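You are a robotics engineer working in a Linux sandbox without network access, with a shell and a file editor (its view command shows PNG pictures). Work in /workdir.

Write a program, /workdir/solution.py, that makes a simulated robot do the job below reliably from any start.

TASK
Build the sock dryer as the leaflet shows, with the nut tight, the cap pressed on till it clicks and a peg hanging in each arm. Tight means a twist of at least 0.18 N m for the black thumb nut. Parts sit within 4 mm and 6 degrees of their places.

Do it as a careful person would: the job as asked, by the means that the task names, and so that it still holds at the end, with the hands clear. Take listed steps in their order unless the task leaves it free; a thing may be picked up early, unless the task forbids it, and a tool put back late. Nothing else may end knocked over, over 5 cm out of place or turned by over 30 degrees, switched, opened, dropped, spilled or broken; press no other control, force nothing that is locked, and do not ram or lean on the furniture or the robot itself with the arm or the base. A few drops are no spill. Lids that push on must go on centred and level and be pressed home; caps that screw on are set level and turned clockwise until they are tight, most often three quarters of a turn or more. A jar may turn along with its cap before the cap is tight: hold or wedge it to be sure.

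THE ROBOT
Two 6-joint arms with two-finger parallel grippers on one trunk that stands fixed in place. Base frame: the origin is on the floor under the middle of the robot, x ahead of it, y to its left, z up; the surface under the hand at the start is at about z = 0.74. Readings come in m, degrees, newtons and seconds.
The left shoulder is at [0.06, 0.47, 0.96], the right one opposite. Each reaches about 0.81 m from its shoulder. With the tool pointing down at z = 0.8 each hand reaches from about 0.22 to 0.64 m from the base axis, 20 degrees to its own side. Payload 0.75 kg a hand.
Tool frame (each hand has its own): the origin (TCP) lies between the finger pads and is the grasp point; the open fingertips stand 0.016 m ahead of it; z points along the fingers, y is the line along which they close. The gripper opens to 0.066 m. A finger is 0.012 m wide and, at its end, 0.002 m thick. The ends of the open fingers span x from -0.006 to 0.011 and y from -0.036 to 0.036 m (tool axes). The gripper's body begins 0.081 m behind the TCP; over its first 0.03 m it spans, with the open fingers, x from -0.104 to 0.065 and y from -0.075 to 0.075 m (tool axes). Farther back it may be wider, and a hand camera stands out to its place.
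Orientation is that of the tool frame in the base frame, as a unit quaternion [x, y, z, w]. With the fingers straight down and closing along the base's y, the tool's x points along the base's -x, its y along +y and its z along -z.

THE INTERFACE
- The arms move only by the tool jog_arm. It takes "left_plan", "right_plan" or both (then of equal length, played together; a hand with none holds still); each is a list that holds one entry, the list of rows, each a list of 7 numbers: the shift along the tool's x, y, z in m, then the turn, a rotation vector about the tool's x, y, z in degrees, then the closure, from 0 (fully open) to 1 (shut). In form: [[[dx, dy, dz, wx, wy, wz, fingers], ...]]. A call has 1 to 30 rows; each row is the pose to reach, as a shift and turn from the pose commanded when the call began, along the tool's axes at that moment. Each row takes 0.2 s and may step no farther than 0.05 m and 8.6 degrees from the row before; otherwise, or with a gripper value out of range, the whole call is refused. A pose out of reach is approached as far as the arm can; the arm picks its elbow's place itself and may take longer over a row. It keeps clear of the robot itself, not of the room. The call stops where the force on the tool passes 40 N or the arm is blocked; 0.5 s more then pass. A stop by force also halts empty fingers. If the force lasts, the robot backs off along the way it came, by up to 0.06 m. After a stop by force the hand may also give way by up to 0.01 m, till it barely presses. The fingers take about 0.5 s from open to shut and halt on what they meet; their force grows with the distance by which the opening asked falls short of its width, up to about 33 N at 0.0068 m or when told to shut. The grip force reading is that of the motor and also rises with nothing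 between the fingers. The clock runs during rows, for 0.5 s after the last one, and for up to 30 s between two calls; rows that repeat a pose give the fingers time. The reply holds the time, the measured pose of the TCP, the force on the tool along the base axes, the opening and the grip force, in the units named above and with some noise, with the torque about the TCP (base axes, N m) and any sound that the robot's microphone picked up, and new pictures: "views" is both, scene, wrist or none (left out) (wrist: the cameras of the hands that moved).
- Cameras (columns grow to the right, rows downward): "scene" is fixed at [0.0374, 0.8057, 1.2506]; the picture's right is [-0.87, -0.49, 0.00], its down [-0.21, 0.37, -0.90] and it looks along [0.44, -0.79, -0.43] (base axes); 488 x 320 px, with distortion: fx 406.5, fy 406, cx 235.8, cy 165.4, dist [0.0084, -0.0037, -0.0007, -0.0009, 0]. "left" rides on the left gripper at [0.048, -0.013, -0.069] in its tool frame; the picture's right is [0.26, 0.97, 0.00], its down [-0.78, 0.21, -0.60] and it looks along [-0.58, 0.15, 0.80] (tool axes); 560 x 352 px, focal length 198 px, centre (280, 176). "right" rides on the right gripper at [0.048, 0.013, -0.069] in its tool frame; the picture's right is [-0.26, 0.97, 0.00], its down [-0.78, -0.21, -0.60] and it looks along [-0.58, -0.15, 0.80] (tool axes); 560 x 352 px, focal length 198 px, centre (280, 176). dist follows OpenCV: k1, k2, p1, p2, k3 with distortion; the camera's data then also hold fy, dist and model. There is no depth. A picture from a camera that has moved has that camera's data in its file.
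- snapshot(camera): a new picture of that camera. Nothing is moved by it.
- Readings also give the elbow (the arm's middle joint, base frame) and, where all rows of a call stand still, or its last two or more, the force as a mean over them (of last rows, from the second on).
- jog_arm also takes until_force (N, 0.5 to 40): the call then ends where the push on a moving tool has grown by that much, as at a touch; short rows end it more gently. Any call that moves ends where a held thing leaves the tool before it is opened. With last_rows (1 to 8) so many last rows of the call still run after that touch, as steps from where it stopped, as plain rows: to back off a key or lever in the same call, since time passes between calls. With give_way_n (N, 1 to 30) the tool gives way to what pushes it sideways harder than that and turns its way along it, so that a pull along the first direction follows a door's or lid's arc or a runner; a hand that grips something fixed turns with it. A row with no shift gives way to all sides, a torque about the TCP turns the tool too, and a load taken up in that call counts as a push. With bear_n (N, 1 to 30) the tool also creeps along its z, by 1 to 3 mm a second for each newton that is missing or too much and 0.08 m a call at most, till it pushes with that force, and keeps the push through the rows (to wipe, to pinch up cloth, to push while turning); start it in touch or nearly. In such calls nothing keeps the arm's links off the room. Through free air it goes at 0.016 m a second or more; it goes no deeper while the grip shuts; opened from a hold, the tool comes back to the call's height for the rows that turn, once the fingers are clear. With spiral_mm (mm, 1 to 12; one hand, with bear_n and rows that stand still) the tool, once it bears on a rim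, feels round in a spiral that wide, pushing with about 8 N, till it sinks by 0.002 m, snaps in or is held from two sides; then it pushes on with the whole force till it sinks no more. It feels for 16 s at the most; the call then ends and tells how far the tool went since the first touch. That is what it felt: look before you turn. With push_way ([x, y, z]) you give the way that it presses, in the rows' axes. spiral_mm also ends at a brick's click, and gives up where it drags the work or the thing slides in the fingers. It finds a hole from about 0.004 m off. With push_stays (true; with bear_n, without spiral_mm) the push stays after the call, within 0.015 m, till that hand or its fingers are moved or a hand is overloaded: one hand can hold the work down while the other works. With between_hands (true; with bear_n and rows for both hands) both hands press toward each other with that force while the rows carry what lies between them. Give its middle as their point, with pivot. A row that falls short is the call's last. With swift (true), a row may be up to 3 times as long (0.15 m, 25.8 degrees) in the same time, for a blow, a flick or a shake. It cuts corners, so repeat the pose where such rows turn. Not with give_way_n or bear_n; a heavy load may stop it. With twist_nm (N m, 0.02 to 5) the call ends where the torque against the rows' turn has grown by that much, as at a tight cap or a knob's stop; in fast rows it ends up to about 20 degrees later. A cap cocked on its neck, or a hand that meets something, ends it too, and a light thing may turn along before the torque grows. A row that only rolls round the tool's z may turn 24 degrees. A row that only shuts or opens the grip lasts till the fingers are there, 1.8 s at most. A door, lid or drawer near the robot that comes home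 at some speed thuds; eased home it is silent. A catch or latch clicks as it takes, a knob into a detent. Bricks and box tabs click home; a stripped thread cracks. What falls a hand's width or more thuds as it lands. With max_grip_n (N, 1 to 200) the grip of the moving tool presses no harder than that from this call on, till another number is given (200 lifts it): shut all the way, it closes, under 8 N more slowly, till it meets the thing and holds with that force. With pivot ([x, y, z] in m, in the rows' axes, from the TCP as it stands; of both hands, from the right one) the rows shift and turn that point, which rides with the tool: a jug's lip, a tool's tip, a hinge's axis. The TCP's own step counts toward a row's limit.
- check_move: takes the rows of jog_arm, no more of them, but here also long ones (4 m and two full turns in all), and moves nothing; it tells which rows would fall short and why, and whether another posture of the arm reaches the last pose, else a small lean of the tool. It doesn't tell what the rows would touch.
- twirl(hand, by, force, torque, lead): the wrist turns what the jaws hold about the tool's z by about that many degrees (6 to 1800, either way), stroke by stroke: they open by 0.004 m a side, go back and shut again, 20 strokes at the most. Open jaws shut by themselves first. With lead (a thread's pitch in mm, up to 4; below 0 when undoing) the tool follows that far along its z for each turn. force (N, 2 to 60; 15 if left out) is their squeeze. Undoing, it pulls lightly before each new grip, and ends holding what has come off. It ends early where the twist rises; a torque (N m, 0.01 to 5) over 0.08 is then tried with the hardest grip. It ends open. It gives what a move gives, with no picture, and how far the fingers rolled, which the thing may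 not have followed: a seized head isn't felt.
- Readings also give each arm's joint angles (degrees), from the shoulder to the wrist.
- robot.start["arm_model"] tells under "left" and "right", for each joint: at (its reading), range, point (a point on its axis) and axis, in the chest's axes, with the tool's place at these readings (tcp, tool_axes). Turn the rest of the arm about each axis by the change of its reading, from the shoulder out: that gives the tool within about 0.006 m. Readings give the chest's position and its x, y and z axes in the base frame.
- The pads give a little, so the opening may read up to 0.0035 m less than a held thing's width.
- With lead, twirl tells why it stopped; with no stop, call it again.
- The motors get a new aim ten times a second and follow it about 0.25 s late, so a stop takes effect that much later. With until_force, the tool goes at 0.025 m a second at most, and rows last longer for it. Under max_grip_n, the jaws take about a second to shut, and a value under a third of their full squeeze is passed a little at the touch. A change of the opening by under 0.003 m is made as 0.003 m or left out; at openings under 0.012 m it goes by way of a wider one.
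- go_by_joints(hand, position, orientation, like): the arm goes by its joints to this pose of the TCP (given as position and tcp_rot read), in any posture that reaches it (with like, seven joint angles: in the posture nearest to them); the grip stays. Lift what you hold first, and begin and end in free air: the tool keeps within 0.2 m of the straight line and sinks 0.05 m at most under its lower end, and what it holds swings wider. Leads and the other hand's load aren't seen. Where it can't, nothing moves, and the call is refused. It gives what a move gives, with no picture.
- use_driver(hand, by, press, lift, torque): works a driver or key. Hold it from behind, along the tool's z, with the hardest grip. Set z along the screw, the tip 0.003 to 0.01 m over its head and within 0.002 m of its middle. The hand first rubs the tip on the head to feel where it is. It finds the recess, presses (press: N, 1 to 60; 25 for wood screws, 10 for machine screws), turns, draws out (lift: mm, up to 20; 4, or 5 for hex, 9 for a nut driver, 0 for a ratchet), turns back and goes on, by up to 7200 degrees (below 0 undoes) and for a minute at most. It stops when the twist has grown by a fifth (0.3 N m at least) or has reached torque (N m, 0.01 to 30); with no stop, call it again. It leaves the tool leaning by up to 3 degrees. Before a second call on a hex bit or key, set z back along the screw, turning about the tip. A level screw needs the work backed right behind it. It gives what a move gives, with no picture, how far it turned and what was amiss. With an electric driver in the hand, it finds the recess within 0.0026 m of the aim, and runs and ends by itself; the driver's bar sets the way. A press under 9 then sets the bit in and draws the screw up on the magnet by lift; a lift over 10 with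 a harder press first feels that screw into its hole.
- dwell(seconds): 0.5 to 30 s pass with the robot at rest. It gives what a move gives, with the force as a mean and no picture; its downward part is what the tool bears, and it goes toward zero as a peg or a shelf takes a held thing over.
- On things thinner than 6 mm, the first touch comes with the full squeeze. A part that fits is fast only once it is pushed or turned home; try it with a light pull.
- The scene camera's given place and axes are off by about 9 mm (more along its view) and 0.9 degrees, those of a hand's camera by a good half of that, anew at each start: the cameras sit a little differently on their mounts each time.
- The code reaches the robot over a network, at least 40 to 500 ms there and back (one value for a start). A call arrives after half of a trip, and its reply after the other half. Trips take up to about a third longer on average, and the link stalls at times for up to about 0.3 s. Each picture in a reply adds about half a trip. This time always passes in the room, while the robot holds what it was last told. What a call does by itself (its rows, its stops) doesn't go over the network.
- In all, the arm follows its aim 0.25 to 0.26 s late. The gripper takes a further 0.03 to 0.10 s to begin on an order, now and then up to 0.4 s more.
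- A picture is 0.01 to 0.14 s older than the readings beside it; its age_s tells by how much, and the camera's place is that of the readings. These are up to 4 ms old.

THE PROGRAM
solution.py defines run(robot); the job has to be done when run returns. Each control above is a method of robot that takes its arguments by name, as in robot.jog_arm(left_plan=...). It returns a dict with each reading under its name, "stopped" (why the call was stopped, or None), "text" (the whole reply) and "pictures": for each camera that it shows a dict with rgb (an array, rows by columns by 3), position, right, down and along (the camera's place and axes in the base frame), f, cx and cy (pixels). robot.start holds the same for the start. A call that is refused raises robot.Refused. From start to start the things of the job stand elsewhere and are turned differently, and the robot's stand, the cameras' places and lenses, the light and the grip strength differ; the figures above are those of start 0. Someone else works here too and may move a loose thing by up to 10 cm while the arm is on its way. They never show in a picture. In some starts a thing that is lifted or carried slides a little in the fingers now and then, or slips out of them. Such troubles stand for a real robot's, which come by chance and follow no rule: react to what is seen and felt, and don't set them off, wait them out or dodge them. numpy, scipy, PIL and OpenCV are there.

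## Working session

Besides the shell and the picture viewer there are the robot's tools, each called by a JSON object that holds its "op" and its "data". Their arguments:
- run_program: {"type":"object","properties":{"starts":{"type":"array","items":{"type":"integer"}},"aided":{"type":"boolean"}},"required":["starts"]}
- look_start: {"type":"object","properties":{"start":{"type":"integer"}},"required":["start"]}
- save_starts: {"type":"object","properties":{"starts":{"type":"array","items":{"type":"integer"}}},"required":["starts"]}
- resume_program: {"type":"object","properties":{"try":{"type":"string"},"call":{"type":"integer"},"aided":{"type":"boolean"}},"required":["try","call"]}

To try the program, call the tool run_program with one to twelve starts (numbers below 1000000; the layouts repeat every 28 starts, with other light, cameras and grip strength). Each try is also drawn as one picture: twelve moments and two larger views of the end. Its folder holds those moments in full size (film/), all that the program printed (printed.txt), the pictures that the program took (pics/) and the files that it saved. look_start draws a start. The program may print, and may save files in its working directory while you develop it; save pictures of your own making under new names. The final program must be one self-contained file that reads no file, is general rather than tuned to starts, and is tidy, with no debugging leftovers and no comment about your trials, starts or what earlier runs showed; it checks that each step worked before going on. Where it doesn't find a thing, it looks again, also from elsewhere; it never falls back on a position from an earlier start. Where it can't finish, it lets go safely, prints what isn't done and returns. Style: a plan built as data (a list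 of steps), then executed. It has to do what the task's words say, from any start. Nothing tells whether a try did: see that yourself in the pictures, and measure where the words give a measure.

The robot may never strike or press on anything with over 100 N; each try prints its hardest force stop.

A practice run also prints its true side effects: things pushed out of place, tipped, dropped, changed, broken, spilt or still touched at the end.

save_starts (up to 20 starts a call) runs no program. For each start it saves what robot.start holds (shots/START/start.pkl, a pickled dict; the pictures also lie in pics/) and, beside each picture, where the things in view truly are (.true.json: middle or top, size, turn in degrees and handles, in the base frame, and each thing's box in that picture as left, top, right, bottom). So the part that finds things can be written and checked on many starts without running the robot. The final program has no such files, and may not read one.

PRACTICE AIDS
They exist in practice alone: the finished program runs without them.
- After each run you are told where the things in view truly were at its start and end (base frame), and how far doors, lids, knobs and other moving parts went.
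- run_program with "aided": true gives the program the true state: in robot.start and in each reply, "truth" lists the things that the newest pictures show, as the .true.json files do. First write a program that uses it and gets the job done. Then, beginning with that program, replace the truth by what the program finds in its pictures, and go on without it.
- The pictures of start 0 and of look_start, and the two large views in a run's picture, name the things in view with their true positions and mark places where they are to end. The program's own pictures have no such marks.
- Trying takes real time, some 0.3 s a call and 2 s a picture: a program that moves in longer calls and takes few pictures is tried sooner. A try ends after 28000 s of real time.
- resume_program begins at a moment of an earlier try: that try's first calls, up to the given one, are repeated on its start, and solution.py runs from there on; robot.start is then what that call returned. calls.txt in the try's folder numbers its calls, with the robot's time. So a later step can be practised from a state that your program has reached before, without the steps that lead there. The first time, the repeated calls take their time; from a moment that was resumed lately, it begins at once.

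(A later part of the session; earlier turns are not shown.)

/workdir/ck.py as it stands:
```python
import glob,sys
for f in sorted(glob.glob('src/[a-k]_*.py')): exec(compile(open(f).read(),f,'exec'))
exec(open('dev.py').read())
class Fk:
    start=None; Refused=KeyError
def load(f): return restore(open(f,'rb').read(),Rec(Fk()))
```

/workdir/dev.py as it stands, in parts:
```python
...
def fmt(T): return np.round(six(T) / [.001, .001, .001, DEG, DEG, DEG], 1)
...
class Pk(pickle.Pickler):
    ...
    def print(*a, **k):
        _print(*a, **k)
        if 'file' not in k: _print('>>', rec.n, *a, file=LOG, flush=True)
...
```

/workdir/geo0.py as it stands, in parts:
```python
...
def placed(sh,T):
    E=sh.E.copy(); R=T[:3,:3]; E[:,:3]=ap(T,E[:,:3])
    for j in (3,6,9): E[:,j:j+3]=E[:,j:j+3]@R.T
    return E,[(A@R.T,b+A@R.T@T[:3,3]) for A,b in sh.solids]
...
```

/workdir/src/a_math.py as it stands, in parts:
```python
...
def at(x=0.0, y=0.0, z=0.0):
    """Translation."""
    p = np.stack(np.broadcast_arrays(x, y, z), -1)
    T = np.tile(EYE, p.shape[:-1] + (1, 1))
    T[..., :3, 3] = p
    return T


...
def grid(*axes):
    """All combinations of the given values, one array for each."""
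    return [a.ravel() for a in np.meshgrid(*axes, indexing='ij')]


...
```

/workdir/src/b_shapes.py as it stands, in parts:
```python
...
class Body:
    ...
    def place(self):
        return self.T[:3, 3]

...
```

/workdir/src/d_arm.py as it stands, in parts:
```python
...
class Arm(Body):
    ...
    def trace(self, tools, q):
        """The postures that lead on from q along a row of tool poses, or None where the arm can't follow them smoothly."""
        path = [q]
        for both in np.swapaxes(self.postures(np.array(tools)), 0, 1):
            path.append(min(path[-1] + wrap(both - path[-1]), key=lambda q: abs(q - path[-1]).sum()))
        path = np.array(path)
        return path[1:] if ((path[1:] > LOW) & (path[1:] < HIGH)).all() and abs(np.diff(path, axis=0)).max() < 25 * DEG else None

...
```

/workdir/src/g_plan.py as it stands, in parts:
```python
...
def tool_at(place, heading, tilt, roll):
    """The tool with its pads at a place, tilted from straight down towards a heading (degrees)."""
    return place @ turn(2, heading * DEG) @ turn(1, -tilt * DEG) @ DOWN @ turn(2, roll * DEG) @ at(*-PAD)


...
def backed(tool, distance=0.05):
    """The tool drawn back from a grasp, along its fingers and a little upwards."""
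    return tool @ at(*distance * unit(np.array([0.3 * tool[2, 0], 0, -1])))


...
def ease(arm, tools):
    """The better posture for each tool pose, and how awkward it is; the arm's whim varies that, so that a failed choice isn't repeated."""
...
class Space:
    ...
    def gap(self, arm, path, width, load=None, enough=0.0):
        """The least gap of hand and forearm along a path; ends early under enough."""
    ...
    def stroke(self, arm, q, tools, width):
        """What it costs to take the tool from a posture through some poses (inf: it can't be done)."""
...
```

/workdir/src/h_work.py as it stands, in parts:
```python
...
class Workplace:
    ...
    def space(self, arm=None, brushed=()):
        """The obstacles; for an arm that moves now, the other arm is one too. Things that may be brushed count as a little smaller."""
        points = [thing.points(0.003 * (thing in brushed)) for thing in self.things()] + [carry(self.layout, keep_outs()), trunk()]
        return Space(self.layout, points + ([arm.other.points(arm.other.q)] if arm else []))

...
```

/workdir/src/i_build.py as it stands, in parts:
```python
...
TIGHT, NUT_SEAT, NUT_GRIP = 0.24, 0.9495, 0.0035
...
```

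```bash
cd /workdir; cp -r src old/src_030; export OMP_NUM_THREADS=1 OPENBLAS_NUM_THREADS=1; cat > t55.py <<'E'
from off import *
Fk.start=pickle.load(open('shots/0/start.pkl','rb'))
for run in ('030_start22','030_start10'):
    b=load(f'runs/{run}/ck_12.pkl'); nut=b.placed['nut']; space=b.space(); print(run,nut.place,fmt(b.layout))
    for arm in b.arms:
        start, span, tilt, roll = grid(np.arange(0, 360, 10), [110, 90, 70, 50, 30, 20], np.arange(20, 111, 10), [0, 180])
        headings = start[:, None] - span[:, None] * np.linspace(0, 1, 9)
        tools = tool_at(at(*nut.place[:2], NUT_SEAT + NUT_GRIP), headings, tilt[:, None], roll[:, None])
        q, costs = ease(arm, tools); costs=costs.max(1); ok=np.nonzero(costs<np.inf)[0]; out=[]
        for i in ok:
            path=arm.trace(tools[i],q[i,0]); g=None if path is None else space.gap(arm,path,.046,enough=-1)
            out.append((int(start[i]),int(span[i]),int(tilt[i]),int(roll[i]),round(costs[i],1),g and round(float(g)*1000,1), g and g>.002 and round(space.stroke(arm,q[i,0],[backed(tools[i,0])],.046),1)))
        print(arm.side,len(ok),[tuple(map(float,o)) for o in out if o[5] and o[5]>0][:40])
E
python3 t55.py
```

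```text
030_start22 [0.536 0.022 0.957] [534.7  22.1   0.    0.    0.    0. ]
left 412 [(0.0, 90.0, 40.0, 0.0, 1.0, 1.4, 0.0), (0.0, 70.0, 40.0, 0.0, 0.6, 1.4, 0.0), (0.0, 50.0, 40.0, 0.0, 0.6, 1.4, 0.0), (0.0, 50.0, 50.0, 0.0, 0.7, 1.6, 0.0), (0.0, 30.0, 40.0, 0.0, 0.6, 1.9, 0.0), (0.0, 30.0, 40.0, 180.0, 0.4, 1.4, 0.0), (0.0, 30.0, 50.0, 0.0, 0.2, 1.9, 0.0), (0.0, 30.0, 50.0, 180.0, 0.3, 1.4, 0.0), (0.0, 30.0, 60.0, 0.0, 1.0, 1.6, 0.0), (0.0, 30.0, 60.0, 180.0, 1.1, 1.8, 0.0), (0.0, 20.0, 40.0, 0.0, 0.6, 1.9, 0.0), (0.0, 20.0, 40.0, 180.0, 0.4, 2.1, 1.0), (0.0, 20.0, 50.0, 0.0, 0.1, 1.7, 0.0), (0.0, 20.0, 50.0, 180.0, 0.1, 1.4, 0.0), (0.0, 20.0, 60.0, 0.0, 0.1, 1.6, 0.0), (0.0, 20.0, 60.0, 180.0, 0.1, 1.8, 0.0), (10.0, 50.0, 50.0, 0.0, 0.7, 1.4, 0.0), (10.0, 50.0, 50.0, 180.0, 1.9, 1.4, 0.0), (10.0, 30.0, 40.0, 180.0, 1.8, 1.4, 0.0), (10.0, 30.0, 50.0, 0.0, 0.7, 1.6, 0.0), (10.0, 30.0, 50.0, 180.0, 0.5, 1.7, 0.0), (10.0, 30.0, 60.0, 0.0, 0.3, 1.6, 0.0), (10.0, 30.0, 60.0, 180.0, 0.2, 1.8, 0.0), (10.0, 20.0, 40.0, 180.0, 1.8, 2.1, inf), (10.0, 20.0, 50.0, 0.0, 0.7, 1.6, 0.0), (10.0, 20.0, 50.0, 180.0, 0.5, 1.4, 0.0), (10.0, 20.0, 60.0, 0.0, 0.3, 1.6, 0.0), (10.0, 20.0, 60.0, 180.0, 0.2, 1.8, 0.0), (10.0, 20.0, 70.0, 180.0, 0.2, 0.2, 0.0), (20.0, 50.0, 60.0, 180.0, 2.0, 1.8, 0.0), (20.0, 30.0, 60.0, 180.0, 2.0, 1.8, 0.0), (20.0, 20.0, 60.0, 180.0, 2.0, 1.8, 0.0), (280.0, 20.0, 50.0, 0.0, 1.5, 1.6, 0.0), (280.0, 20.0, 50.0, 180.0, 1.2, 1.4, 0.0), (280.0, 20.0, 60.0, 0.0, 0.8, 1.6, 0.0), (280.0, 20.0, 60.0, 180.0, 0.7, 1.4, 0.0), (290.0, 30.0, 50.0, 0.0, 1.5, 1.4, 0.0), (290.0, 30.0, 50.0, 180.0, 1.2, 1.4, 0.0), (290.0, 30.0, 60.0, 0.0, 0.8, 1.6, 0.0), (290.0, 30.0, 60.0, 180.0, 0.7, 1.4, 0.0)]
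right 281 [(10.0, 20.0, 70.0, 180.0, 1.6, 0.2, 0.0), (20.0, 20.0, 50.0, 180.0, 1.1, 1.8, 0.0), (20.0, 20.0, 60.0, 0.0, 0.2, 1.6, 0.0), (20.0, 20.0, 60.0, 180.0, 0.1, 1.8, 0.0), (30.0, 30.0, 50.0, 180.0, 1.1, 1.8, 0.0), (30.0, 30.0, 60.0, 0.0, 0.8, 1.6, 0.0), (30.0, 30.0, 60.0, 180.0, 0.9, 1.8, 0.0), (30.0, 20.0, 40.0, 180.0, 1.5, 2.1, 1.0), (30.0, 20.0, 50.0, 0.0, 0.4, 1.6, 0.0), (30.0, 20.0, 50.0, 180.0, 0.3, 1.4, 0.0), (30.0, 20.0, 60.0, 0.0, 0.8, 1.6, 0.0), (30.0, 20.0, 60.0, 180.0, 0.9, 1.8, 0.0), (40.0, 30.0, 50.0, 0.0, 0.4, 1.4, 0.0), (40.0, 30.0, 50.0, 180.0, 1.0, 1.4, 0.0), (40.0, 30.0, 60.0, 0.0, 1.8, 1.6, 0.0), (40.0, 30.0, 60.0, 180.0, 2.0, 1.8, 0.0), (40.0, 20.0, 40.0, 0.0, 1.0, 1.9, 0.0), (40.0, 20.0, 50.0, 0.0, 0.2, 1.4, 0.0), (40.0, 20.0, 50.0, 180.0, 1.0, 1.4, 0.0), (40.0, 20.0, 60.0, 0.0, 1.8, 1.6, 0.0), (40.0, 20.0, 60.0, 180.0, 2.0, 1.8, 0.0), (50.0, 30.0, 40.0, 0.0, 1.0, 1.9, 0.0), (50.0, 30.0, 50.0, 0.0, 0.2, 1.9, 0.0), (50.0, 20.0, 40.0, 0.0, 0.5, 1.9, 0.0), (50.0, 20.0, 50.0, 0.0, 0.2, 1.4, 0.0), (50.0, 20.0, 60.0, 0.0, 1.8, 1.6, 0.0), (60.0, 50.0, 50.0, 0.0, 0.4, 1.4, 0.0), (60.0, 30.0, 40.0, 0.0, 0.5, 1.4, 0.0), (60.0, 30.0, 50.0, 0.0, 0.3, 1.4, 0.0), (60.0, 30.0, 60.0, 0.0, 1.8, 1.6, 0.0), (60.0, 20.0, 40.0, 0.0, 0.5, 1.4, 0.0), (60.0, 20.0, 50.0, 0.0, 0.3, 1.4, 0.0), (60.0, 20.0, 60.0, 0.0, 1.8, 1.6, 0.0), (70.0, 50.0, 40.0, 0.0, 1.1, 1.4, 0.0), (70.0, 50.0, 50.0, 0.0, 0.4, 1.4, 0.0), (70.0, 30.0, 40.0, 0.0, 1.1, 1.4, 0.0), (70.0, 30.0, 50.0, 0.0, 0.4, 1.4, 0.0), (70.0, 20.0, 40.0, 0.0, 1.1, 1.4, 0.0), (70.0, 20.0, 50.0, 0.0, 0.4, 1.4, 0.0), (70.0, 20.0, 50.0, 180.0, 1.1, 1.4, 0.0)]
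030_start10 [0.541 0.025 0.957] [540.9  25.7   0.    0.    0.    0.9]
left 416 [(0.0, 90.0, 40.0, 0.0, 1.1, 1.9, 0.0), (0.0, 70.0, 40.0, 0.0, 0.6, 1.9, 0.0), (0.0, 50.0, 40.0, 0.0, 0.6, 1.9, 0.0), (0.0, 50.0, 50.0, 0.0, 0.5, 1.9, 0.0), (0.0, 30.0, 40.0, 0.0, 0.6, 1.9, 0.0), (0.0, 30.0, 40.0, 180.0, 0.5, 2.1, 1.0), (0.0, 30.0, 50.0, 0.0, 0.1, 1.8, 0.0), (0.0, 30.0, 50.0, 180.0, 0.3, 1.8, 0.0), (0.0, 30.0, 60.0, 0.0, 1.2, 1.6, 0.0), (0.0, 30.0, 60.0, 180.0, 1.3, 1.8, 0.0), (0.0, 20.0, 40.0, 0.0, 0.6, 1.9, 0.0), (0.0, 20.0, 40.0, 180.0, 0.4, 2.1, 1.0), (0.0, 20.0, 50.0, 0.0, 0.1, 1.8, 0.0), (0.0, 20.0, 50.0, 180.0, 0.1, 1.4, 0.0), (0.0, 20.0, 60.0, 0.0, 0.2, 1.6, 0.0), (0.0, 20.0, 60.0, 180.0, 0.2, 1.8, 0.0), (10.0, 50.0, 50.0, 0.0, 0.7, 1.6, 0.0), (10.0, 50.0, 50.0, 180.0, 2.1, 1.8, 0.0), (10.0, 30.0, 40.0, 180.0, 2.0, 2.1, inf), (10.0, 30.0, 50.0, 0.0, 0.7, 1.6, 0.0), (10.0, 30.0, 50.0, 180.0, 0.5, 1.4, 0.0), (10.0, 30.0, 60.0, 0.0, 0.3, 1.9, 0.0), (10.0, 30.0, 60.0, 180.0, 0.2, 1.8, 0.0), (10.0, 20.0, 40.0, 180.0, 2.0, 2.1, inf), (10.0, 20.0, 50.0, 0.0, 0.7, 1.6, 0.0), (10.0, 20.0, 50.0, 180.0, 0.5, 1.4, 0.0), (10.0, 20.0, 60.0, 0.0, 0.3, 1.9, 0.0), (10.0, 20.0, 60.0, 180.0, 0.2, 1.8, 0.0), (10.0, 20.0, 70.0, 180.0, 0.2, 1.2, 0.0), (20.0, 50.0, 60.0, 180.0, 2.2, 1.8, 0.0), (20.0, 30.0, 60.0, 180.0, 2.2, 1.8, 0.0), (20.0, 20.0, 60.0, 180.0, 2.2, 1.8, 0.0), (280.0, 20.0, 50.0, 0.0, 1.7, 1.9, 0.0), (280.0, 20.0, 50.0, 180.0, 1.2, 1.4, 0.0), (280.0, 20.0, 60.0, 0.0, 0.6, 1.6, 0.0), (280.0, 20.0, 60.0, 180.0, 0.5, 1.8, 0.0), (290.0, 30.0, 50.0, 0.0, 1.7, 1.6, 0.0), (290.0, 30.0, 50.0, 180.0, 1.2, 1.4, 0.0), (290.0, 30.0, 60.0, 0.0, 0.6, 1.6, 0.0), (290.0, 30.0, 60.0, 180.0, 0.5, 1.8, 0.0)]
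right 262 [(20.0, 20.0, 50.0, 180.0, 2.3, 1.8, 0.0), (20.0, 20.0, 60.0, 0.0, 0.7, 1.7, 0.0), (20.0, 20.0, 60.0, 180.0, 0.6, 1.8, 0.0), (30.0, 30.0, 50.0, 180.0, 2.3, 1.8, 0.0), (30.0, 30.0, 60.0, 0.0, 0.7, 1.9, 0.0), (30.0, 30.0, 60.0, 180.0, 0.6, 1.8, 0.0), (30.0, 20.0, 50.0, 0.0, 0.5, 1.6, 0.0), (30.0, 20.0, 50.0, 180.0, 0.3, 1.8, 0.0), (30.0, 20.0, 60.0, 0.0, 0.4, 1.7, 0.0), (30.0, 20.0, 60.0, 180.0, 0.5, 1.8, 0.0), (40.0, 30.0, 50.0, 0.0, 0.5, 1.6, 0.0), (40.0, 30.0, 50.0, 180.0, 0.7, 1.4, 0.0), (40.0, 30.0, 60.0, 0.0, 1.3, 1.7, 0.0), (40.0, 30.0, 60.0, 180.0, 1.5, 1.8, 0.0), (40.0, 20.0, 40.0, 0.0, 1.2, 1.9, 0.0), (40.0, 20.0, 40.0, 180.0, 1.1, 2.1, 1.0), (40.0, 20.0, 50.0, 0.0, 0.1, 1.9, 0.0), (40.0, 20.0, 50.0, 180.0, 0.7, 1.8, 0.0), (40.0, 20.0, 60.0, 0.0, 1.3, 1.9, 0.0), (40.0, 20.0, 60.0, 180.0, 1.5, 1.8, 0.0), (50.0, 30.0, 40.0, 0.0, 1.2, 1.9, 0.0), (50.0, 30.0, 50.0, 0.0, 0.1, 1.6, 0.0), (50.0, 30.0, 60.0, 0.0, 1.5, 1.6, 0.0), (50.0, 20.0, 40.0, 0.0, 0.5, 1.9, 0.0), (50.0, 20.0, 50.0, 0.0, 0.1, 1.6, 0.0), (50.0, 20.0, 60.0, 0.0, 1.5, 1.9, 0.0), (60.0, 50.0, 50.0, 0.0, 0.5, 1.6, 0.0), (60.0, 30.0, 40.0, 0.0, 0.5, 1.9, 0.0), (60.0, 30.0, 50.0, 0.0, 0.1, 1.9, 0.0), (60.0, 20.0, 40.0, 0.0, 0.4, 1.9, 0.0), (60.0, 20.0, 50.0, 0.0, 0.1, 1.6, 0.0), (60.0, 20.0, 60.0, 0.0, 1.5, 1.9, 0.0), (70.0, 50.0, 40.0, 0.0, 1.2, 1.9, 0.0), (70.0, 50.0, 50.0, 0.0, 0.1, 1.6, 0.0), (70.0, 30.0, 40.0, 0.0, 1.0, 1.9, 0.0), (70.0, 30.0, 50.0, 0.0, 0.1, 1.6, 0.0), (70.0, 20.0, 40.0, 0.0, 1.0, 1.9, 0.0), (70.0, 20.0, 50.0, 0.0, 0.1, 1.6, 0.0), (70.0, 20.0, 50.0, 180.0, 1.1, 1.4, 0.0), (70.0, 20.0, 60.0, 0.0, 1.4, 1.6, 0.0)]
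```

```bash
cd /workdir; wc -l src/*.py; cat src/a_math.py src/b_shapes.py src/c_models.py
```

```text
   131 src/a_math.py
   155 src/b_shapes.py
    78 src/c_models.py
   235 src/d_arm.py
   226 src/e_vision.py
   174 src/f_search.py
   379 src/g_plan.py
   220 src/h_work.py
   308 src/i_build.py
    62 src/j_plan.py
  1968 total
from collections import namedtuple
from contextlib import suppress
from functools import cache, cached_property
from itertools import product

import cv2
import numpy as np
from scipy.linalg import block_diag
from scipy.ndimage import uniform_filter
from scipy.sparse.csgraph import dijkstra
from scipy.spatial.transform import Rotation

DEG = np.pi / 180
EYE = np.eye(4)


# ---------------------------------------------------------------- poses (4 x 4, or stacks of them)

def turn(axis, angle):
    """Rotation about x, y or z (0, 1, 2)."""
    angle = np.asarray(angle, float)
    T = np.tile(EYE, angle.shape + (1, 1))
    i, j = (axis + 1) % 3, (axis + 2) % 3
    T[..., i, i] = T[..., j, j] = np.cos(angle)
    T[..., j, i] = np.sin(angle)
    T[..., i, j] = -T[..., j, i]
    return T


def at(x=0.0, y=0.0, z=0.0):
    """Translation."""
    p = np.stack(np.broadcast_arrays(x, y, z), -1)
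    T = np.tile(EYE, p.shape[:-1] + (1, 1))
    T[..., :3, 3] = p
    return T


def pose(six):
    """Pose from a shift and a rotation vector."""
    six = np.asarray(six, float)
    T = at(six[..., 0], six[..., 1], six[..., 2])
    T[..., :3, :3] = Rotation.from_rotvec(six[..., 3:].reshape(-1, 3)).as_matrix().reshape(six.shape[:-1] + (3, 3))
    return T


def six(T):
    """Shift and rotation vector of a pose."""
    w = Rotation.from_matrix(T[..., :3, :3].reshape(-1, 3, 3)).as_rotvec()
    return np.concatenate([T[..., :3, 3], w.reshape(T.shape[:-2] + (3,))], -1)


def inv(T):
    return np.linalg.inv(T)


def carry(T, points):
    """Points (n x 3) taken along by a pose."""
    return points @ np.swapaxes(T[..., :3, :3], -1, -2) + T[..., None, :3, 3]


def norm(v):
    return np.linalg.norm(v, axis=-1)


def apart(A, B):
    """Distance and angle between two poses."""
    d = six(inv(A) @ B)
    return norm(d[..., :3]), norm(d[..., 3:])


def near(A, B, distance, degrees):
    shift, angle = apart(A, B)
    return shift < distance and angle < degrees * DEG


def about(points, T):
    """The motion T, made about some points in place of the origin."""
    shift = at(*np.moveaxis(points, -1, 0))
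    return shift @ T @ inv(shift)


def blend(A, B, count):
    """Poses along the straight way from A (left out) to B."""
    return A @ pose(np.linspace(0, 1, count + 1)[1:, None] * six(inv(A) @ B))


def wrap(angle, period=2 * np.pi):
    return (angle + period / 2) % period - period / 2


def ramp(x, zero, one):
    return np.clip((x - zero) / (one - zero), 0, 1)


def grid(*axes):
    """All combinations of the given values, one array for each."""
    return [a.ravel() for a in np.meshgrid(*axes, indexing='ij')]


# ---------------------------------------------------------------- kinematics

SHOULDER = np.array([0.06, 0.47, 0.96])
UPPER_ARM, ELBOW_OFFSET, FOREARM, WRIST = 0.3, 0.05955, 0.3, 0.1998
LOW = np.array([-175, -104, 2, -175, -105, -175]) * DEG
HIGH = np.array([175, 70, 178, 175, 122, 175]) * DEG
FLANGE = at(WRIST) @ turn(1, 90 * DEG)
DOWN = turn(1, 180 * DEG)


def links(q, shoulder):
    """Frames of upper arm, forearm and tool."""
    upper = shoulder @ turn(2, q[..., 0]) @ turn(1, q[..., 1])
    fore = upper @ at(ELBOW_OFFSET, 0, UPPER_ARM) @ turn(1, q[..., 2] - 90 * DEG)
    tool = fore @ at(FOREARM) @ turn(0, q[..., 3]) @ turn(1, q[..., 4]) @ turn(0, q[..., 5]) @ FLANGE
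    return upper, fore, tool


def joints_for(tool, shoulder):
    """Both postures of the wrist that reach a pose (nan where it is out of reach)."""
    W = inv(shoulder) @ tool @ inv(FLANGE)
    x, y, z = np.moveaxis(W[..., :3, 3], -1, 0)
    r, upper = np.hypot(x, y), np.hypot(UPPER_ARM, ELBOW_OFFSET)
    d = np.hypot(r, z)
    cosine = (upper ** 2 + d ** 2 - FOREARM ** 2) / (2 * upper * d)
    lean = np.arctan2(r, z) - np.arccos(np.where(abs(cosine) < 1, cosine, np.nan))
    pitch = np.arctan2(upper * np.cos(lean) - z, r - upper * np.sin(lean))
    waist, lift = np.arctan2(y, x), lean - np.arctan2(ELBOW_OFFSET, UPPER_ARM)
    M = turn(1, -pitch) @ turn(2, -waist) @ W
    bend = np.arccos(np.clip(M[..., 0, 0], -1, 1))
    return np.stack([np.stack([waist, lift, pitch + 90 * DEG - lift, np.arctan2(s * M[..., 1, 0], -s * M[..., 2, 0]),
                               s * bend, np.arctan2(s * M[..., 0, 1], s * M[..., 0, 2])], -1) for s in (1, -1)])


# ---------------------------------------------------------------- shapes

ROOM = 0.03
# Styles of edges: a rounded one shows only in outline, and an absent one marks a face as plain.
SHARP, ROUNDED, ABSENT = 0, 1, -1


def ring(radius, z, corners=36, x=0.0, y=0.0, start=0.0):
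    a = start + np.arange(corners) * 2 * np.pi / corners
    return np.c_[x + radius * np.cos(a), y + radius * np.sin(a), np.full(corners, z)]


def oblong(x0, x1, y0, y1, z):
    return np.array([[x0, y0, z], [x1, y0, z], [x1, y1, z], [x0, y1, z]], float)


def unit(v):
    return v / norm(v)[..., None]


def along(a, b, step):
    """Evenly spread points between a and b."""
    count = int(norm(b - a) / step + 0.37) + 1
    return a + (b - a) * ((np.arange(count) + 0.5) / count)[:, None]


def depth_in(solids, points):
    """How far each point lies inside each convex solid (below 0: outside)."""
    planes = solids.reshape(-1, 4).astype(np.float32)
    heights = planes[:, :3] @ points.T.astype(np.float32) + planes[:, 3:]
    return -heights.reshape(solids.shape[:2] + (-1,)).max(1).T


class Shape:
    """Edge samples (point, direction, two face normals, style), skin samples (point, normal) and convex solids."""

    def __init__(self, step, colour=None):
        self.step, self.colour = step, colour
        self.edges, self.skin, self.solids, self.balls, self.corners = [], [], [], [], []

    def line(self, a, b, normal, other, style=SHARP):
        self.edges += [[*p, *unit(b - a), *normal, *other, style] for p in along(a, b, self.step)]

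    def hole(self, outline, up=1, style=SHARP):
        for a, b in zip(outline, np.roll(outline, -1, 0)):
            self.line(a, b, (0, 0, up), (0, 0, up), style)
        return self

    def loft(self, low, high, rims=(True, True), sides=True, solid=True):
        """A convex body between two level outlines."""
        count, middle = len(low), (low + high) / 2
        out = unit(np.cross(np.roll(middle, -1, 0) - middle, high - low))
        for i in range(count):
            j = (i + 1) % count
            for outline, up, drawn in zip((low, high), (-1, 1), rims):
                if drawn:
                    self.line(outline[i], outline[j], (0, 0, up), out[i])
            if sides:
                self.line(low[i], high[i], out[i - 1], out[i], ROUNDED if count >= 12 else SHARP)
            for a, b in zip(along(low[i], high[i], 0.005), along(low[j], low[j] + high[i] - low[i], 0.005)):
                if count < 16 or i % 2:
                    self.skin += [[*p, *out[i]] for p in along(a, b, 0.005)]
        if solid:
            few = slice(None, None, max(1, count // 12))
            normals = np.r_[out[few], [[0, 0, -1], [0, 0, 1]]]
            planes = np.c_[normals, -(normals * np.r_[low[few], low[:1], high[:1]]).sum(1)]
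            planes[:-2, 3] += 0.03 * norm(low[0] - low.mean(0)) * (count >= 12)
            self.solids.append(planes[np.arange(14) % len(planes)])
            self.corners += [*low[few], *high[few]]
            self.balls.append([*middle.mean(0), norm(np.r_[low, high] - middle.mean(0)).max()])
            for outline, up in ((low, -1), (high, 1)):
                x, y = grid(*[along(outline[:, k].min()[None], outline[:, k].max()[None], 0.005)[:, 0] for k in (0, 1)])
                face = np.c_[x, y, np.full(len(x), outline[0, 2])]
                self.skin += [[*p, 0, 0, up] for p in face[depth_in(self.solids[-1][None], face)[:, 0] > -1e-4]]
        return self

    def box(self, x0, x1, y0, y1, z0, z1, **options):
        return self.loft(oblong(x0, x1, y0, y1, z0), oblong(x0, x1, y0, y1, z1), **options)

    def post(self, radius, z0, z1, corners=36, x=0.0, **options):
        return self.loft(ring(radius, z0, corners, x), ring(radius, z1, corners, x), **options)

    def done(self, bores=()):
        """Drops the samples that lie inside the body or over a bore (x, radius)."""
        for name in ('edges', 'skin', 'solids', 'balls', 'corners'):
            setattr(self, name, np.array(getattr(self, name), float))
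        points, split = self.edges[:, :3], 4e-4 * (self.edges[:, 6:9] - self.edges[:, 9:12])
        buried = np.maximum(depth_in(self.solids, points + split), depth_in(self.solids, points - split)).max(1)
        self.edges = self.edges[(buried < 1e-4) | (self.edges[:, 12] == ROUNDED)]
        keep = depth_in(self.solids, self.skin[:, :3] + 5e-4 * self.skin[:, 3:]).max(1) < 0
        for x, radius in bores:
            keep &= np.hypot(self.skin[:, 0] - x, self.skin[:, 1]) > radius
        self.skin = self.skin[keep]
        return self

    @cached_property
    def field(self):
        low, high = self.corners.min(0) - ROOM, self.corners.max(0) + ROOM
        cell = norm(high - low) / 150
        axes = [np.arange(a, b, cell) for a, b in zip(low, high)]
        depth = [depth_in(self.solids, np.transpose(grid([x], *axes[1:]))).max(1) for x in axes[0]]
        return low.astype(np.float32), np.float32(1 / cell), -np.reshape(depth, [len(a) for a in axes])

    def distance(self, points):
        """How near the nearest of these points comes to the shape, up to ROOM (below 0: inside)."""
        low, scale, values = self.field
        cells = (points - low) * scale + 0.5
        cells = cells[((cells >= 0) & (cells < values.shape)).all(1)].astype(np.int32)
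        return values[tuple(cells.T)].min(initial=ROOM)


class Body:
    """Something with a pose T. It may ride on a base, and it may have a home pose from which it strays little."""
    base = home = None

    def __init__(self, local, base=None):
        self.local, self.base = local, base

    @property
    def T(self):
        return self.base.T @ self.local if self.base else self.local

    @property
    def place(self):
        return self.T[:3, 3]

    def ride(self, base):
        self.local, self.base = inv(base.T) @ self.T if base else self.T, base
        return self

    def chain(self):
        return [self] + (self.base.chain() if self.base else [])


class Thing(Body):
    """A body with a shape."""

    def __init__(self, kind, local, base=None):
        super().__init__(local, base)
        self.kind, self.shape, self.rating = kind, SHAPES[kind], 0

    def skin(self):
        return np.c_[carry(self.T, self.shape.skin[:, :3]), self.shape.skin[:, 3:] @ self.T[:3, :3].T]

    def points(self, shrink=0):
        skin = self.shape.skin
        return carry(self.T, skin[:, :3] - shrink * skin[:, 3:] if shrink else np.r_[skin[:, :3], self.shape.corners])

    def solids(self):
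        return self.shape.solids @ inv(self.T)

    def balls(self):
        return np.c_[carry(self.T, self.shape.balls[:, :3]), self.shape.balls[:, 3]]


# ---------------------------------------------------------------- the parts and the gripper

TABLE, BOARD = 0.740, 0.749
BOARD_SPAN, TABLE_EDGE, LEAFLET = (-0.195, 0.1345, -0.44, 0.4395), -0.24, (0.17, -0.03)
BASE_RADIUS, BASE_TOP, HEXAGON_TOP, MAST_TOP = 0.071, 0.761, 0.926, 0.971
SOCKET, TENON, RING = 0.020, -0.051, 0.041
RACK = at(0.0755, -0.175 - 0.047 * np.arange(6), 0.789) @ turn(2, np.pi / 2)


def make_parts():
    """Board, rim and mast have their origin under the mast, the parts at their middle."""
    board = Shape(0.008).box(*BOARD_SPAN, TABLE, BOARD, rims=(False, True), sides=False)
    board.skin = []
    for x in (0.0161, 0.0681):
        board.box(x - 0.004, x + 0.004, 0.1554, 0.4245, BOARD, 0.7696, rims=(False, True))
    board.box(0.0582, 0.0922, -0.4352, -0.1502, 0.7995, 0.8065)
    for y in (-0.4352, -0.158):
        board.box(0.0582, 0.0922, y, y + 0.0078, BOARD, 0.7995, rims=(False, False))

    rim = Shape(0.008).box(*BOARD_SPAN, TABLE, BOARD, rims=(False, True), sides=False).hole(ring(BASE_RADIUS, BASE_TOP, 60)[::-1])

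    mast = Shape(0.004).post(BASE_RADIUS, BOARD, BASE_TOP, 60, rims=(False, True)).post(0.0068, 0.769, 0.924, 6, rims=(False, False))
    mast.loft(ring(BASE_RADIUS, BASE_TOP, 12), ring(0.01, 0.769, 12), rims=(False, False), sides=False)
    mast.post(0.0039, 0.928, MAST_TOP, 12, rims=(False, True))

    dish = Shape(0.003, 'teal').loft(ring(0.0395, -0.021, 60), ring(0.046, -0.0011, 60), solid=False).hole(ring(0.0427, -0.0011, 60))
    dish.post(0.0395, -0.021, -0.0164, 60, rims=(False, False), sides=False).hole(ring(0.0394, -0.0164, 60))
    for a in np.arange(12) * 30 * DEG:
        wall = [carry(turn(2, a), oblong(r - 0.003, r - 0.001, -0.26 * r, 0.26 * r, z)) for r, z in ((0.0415, -0.0164), (0.045, -0.0011))]
        dish.loft(*wall, rims=(False, False), sides=False)
    dish.post(0.0127, -0.0164, 0.021, rims=(False, True)).hole(ring(0.007, 0.021, 24)).hole(ring(0.007, -0.021, 24), -1)

    sleeve = Shape(0.003, 'white').post(0.013, -0.021, 0.021).hole(ring(0.007, 0.021, 24)).hole(ring(0.007, -0.021, 24), -1)

    hub = Shape(0.003, 'teal').post(0.029, -0.0117, 0.0117, 48)
    hub.hole(ring(0.0069, 0.0117, 6, start=30 * DEG)).hole(ring(0.0069, -0.0117, 6, start=30 * DEG), -1)
    for a in np.arange(6) * 60 * DEG:
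        hub.hole(carry(turn(2, a), oblong(SOCKET - 0.0045, SOCKET + 0.0045, -0.0045, 0.0045, 0.0117)))
    for radius in (SOCKET - 0.0042, SOCKET + 0.0046):
        hub.hole(ring(radius, -0.0117), -1, ABSENT)

    arm = Shape(0.003, 'white').box(-0.055, 0.03, -0.0046, 0.0046, 0.0031, 0.016).box(-0.055, -0.047, -0.0043, 0.0043, -0.0145, 0.0031)
    arm.post(0.0132, 0.0031, 0.016, x=RING).hole(ring(0.0074, 0.016, 24, RING)).hole(ring(0.0074, 0.0031, 24, RING), -1)

    disc = Shape(0.003, 'yellow').post(0.0271, -0.0047, 0.0047, 48).hole(ring(0.0042, 0.0047, 16)).hole(ring(0.0042, -0.0047, 16), -1)

    nut = Shape(0.003, 'black').post(0.0156, -0.0018, 0.008).post(0.0075, -0.008, -0.0018, rims=(True, False)).hole(ring(0.004, 0.008, 16))

    cap = Shape(0.003, 'teal').post(0.0085, -0.010, 0.004, rims=(True, False)).loft(ring(0.0085, 0.004), ring(0.005, 0.01), rims=(False, True))

    peg = Shape(0.003, 'pink').post(0.011, 0.018, 0.0287).box(-0.0054, 0.0054, -0.0036, 0.0036, -0.018, 0.018, rims=(False, False))
    peg.loft(oblong(-0.0038, 0.0038, -0.0036, 0.0036, -0.03), oblong(-0.0054, 0.0054, -0.0036, 0.0036, -0.018), rims=(True, False))

    return dict(board=board.done(), rim=rim.done(), mast=mast.done(), dish=dish.done([(0, 0.008)]), sleeve=sleeve.done([(0, 0.008)]),
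                hub=hub.done([(0, 0.008)]), arm=arm.done([(RING, 0.008)]), disc=disc.done([(0, 0.005)]),
                nut=nut.done([(0, 0.005)]), cap=cap.done(), peg=peg.done())


def make_hand():
    """One finger (its inner face at y = 0) and the gripper's body, in the tool frame."""
    tip, waist = oblong(-0.001, 0.011, 0, 0.002, 0.016), oblong(-0.013, 0.025, 0.004, 0.021, -0.04)
    bulge, root = oblong(-0.016, 0.034, 0.004, 0.026, -0.05), oblong(-0.018, 0.034, 0.005, 0.027, -0.063)
    finger = Shape(0.02).loft(waist, tip).loft(bulge, waist).loft(root, bulge).box(-0.018, 0.025, 0.005, 0.027, -0.081, -0.063)
    body = Shape(0.02).box(-0.026, 0.03, -0.075, 0.075, -0.124, -0.081).box(-0.032, 0.032, -0.032, 0.032, -0.225, -0.124)
    body.box(-0.104, -0.026, -0.024, 0.024, -0.14, -0.094).box(0.03, 0.065, -0.025, 0.025, -0.09, -0.064)
    return dict(finger=finger.done(), palm=body.done())


def hand_at(tool, width):
    """Body and fingers of a gripper."""
    return [Thing('palm', tool)] + [Thing('finger', tool @ side @ at(0, width / 2)) for side in (EYE, np.diag([1.0, -1, 1, 1]))]


SHAPES = make_parts() | make_hand()
FINGER, PALM = SHAPES['finger'], SHAPES['palm']
OPEN, PAD = 0.066, np.array([0.005, 0, 0.011])
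```

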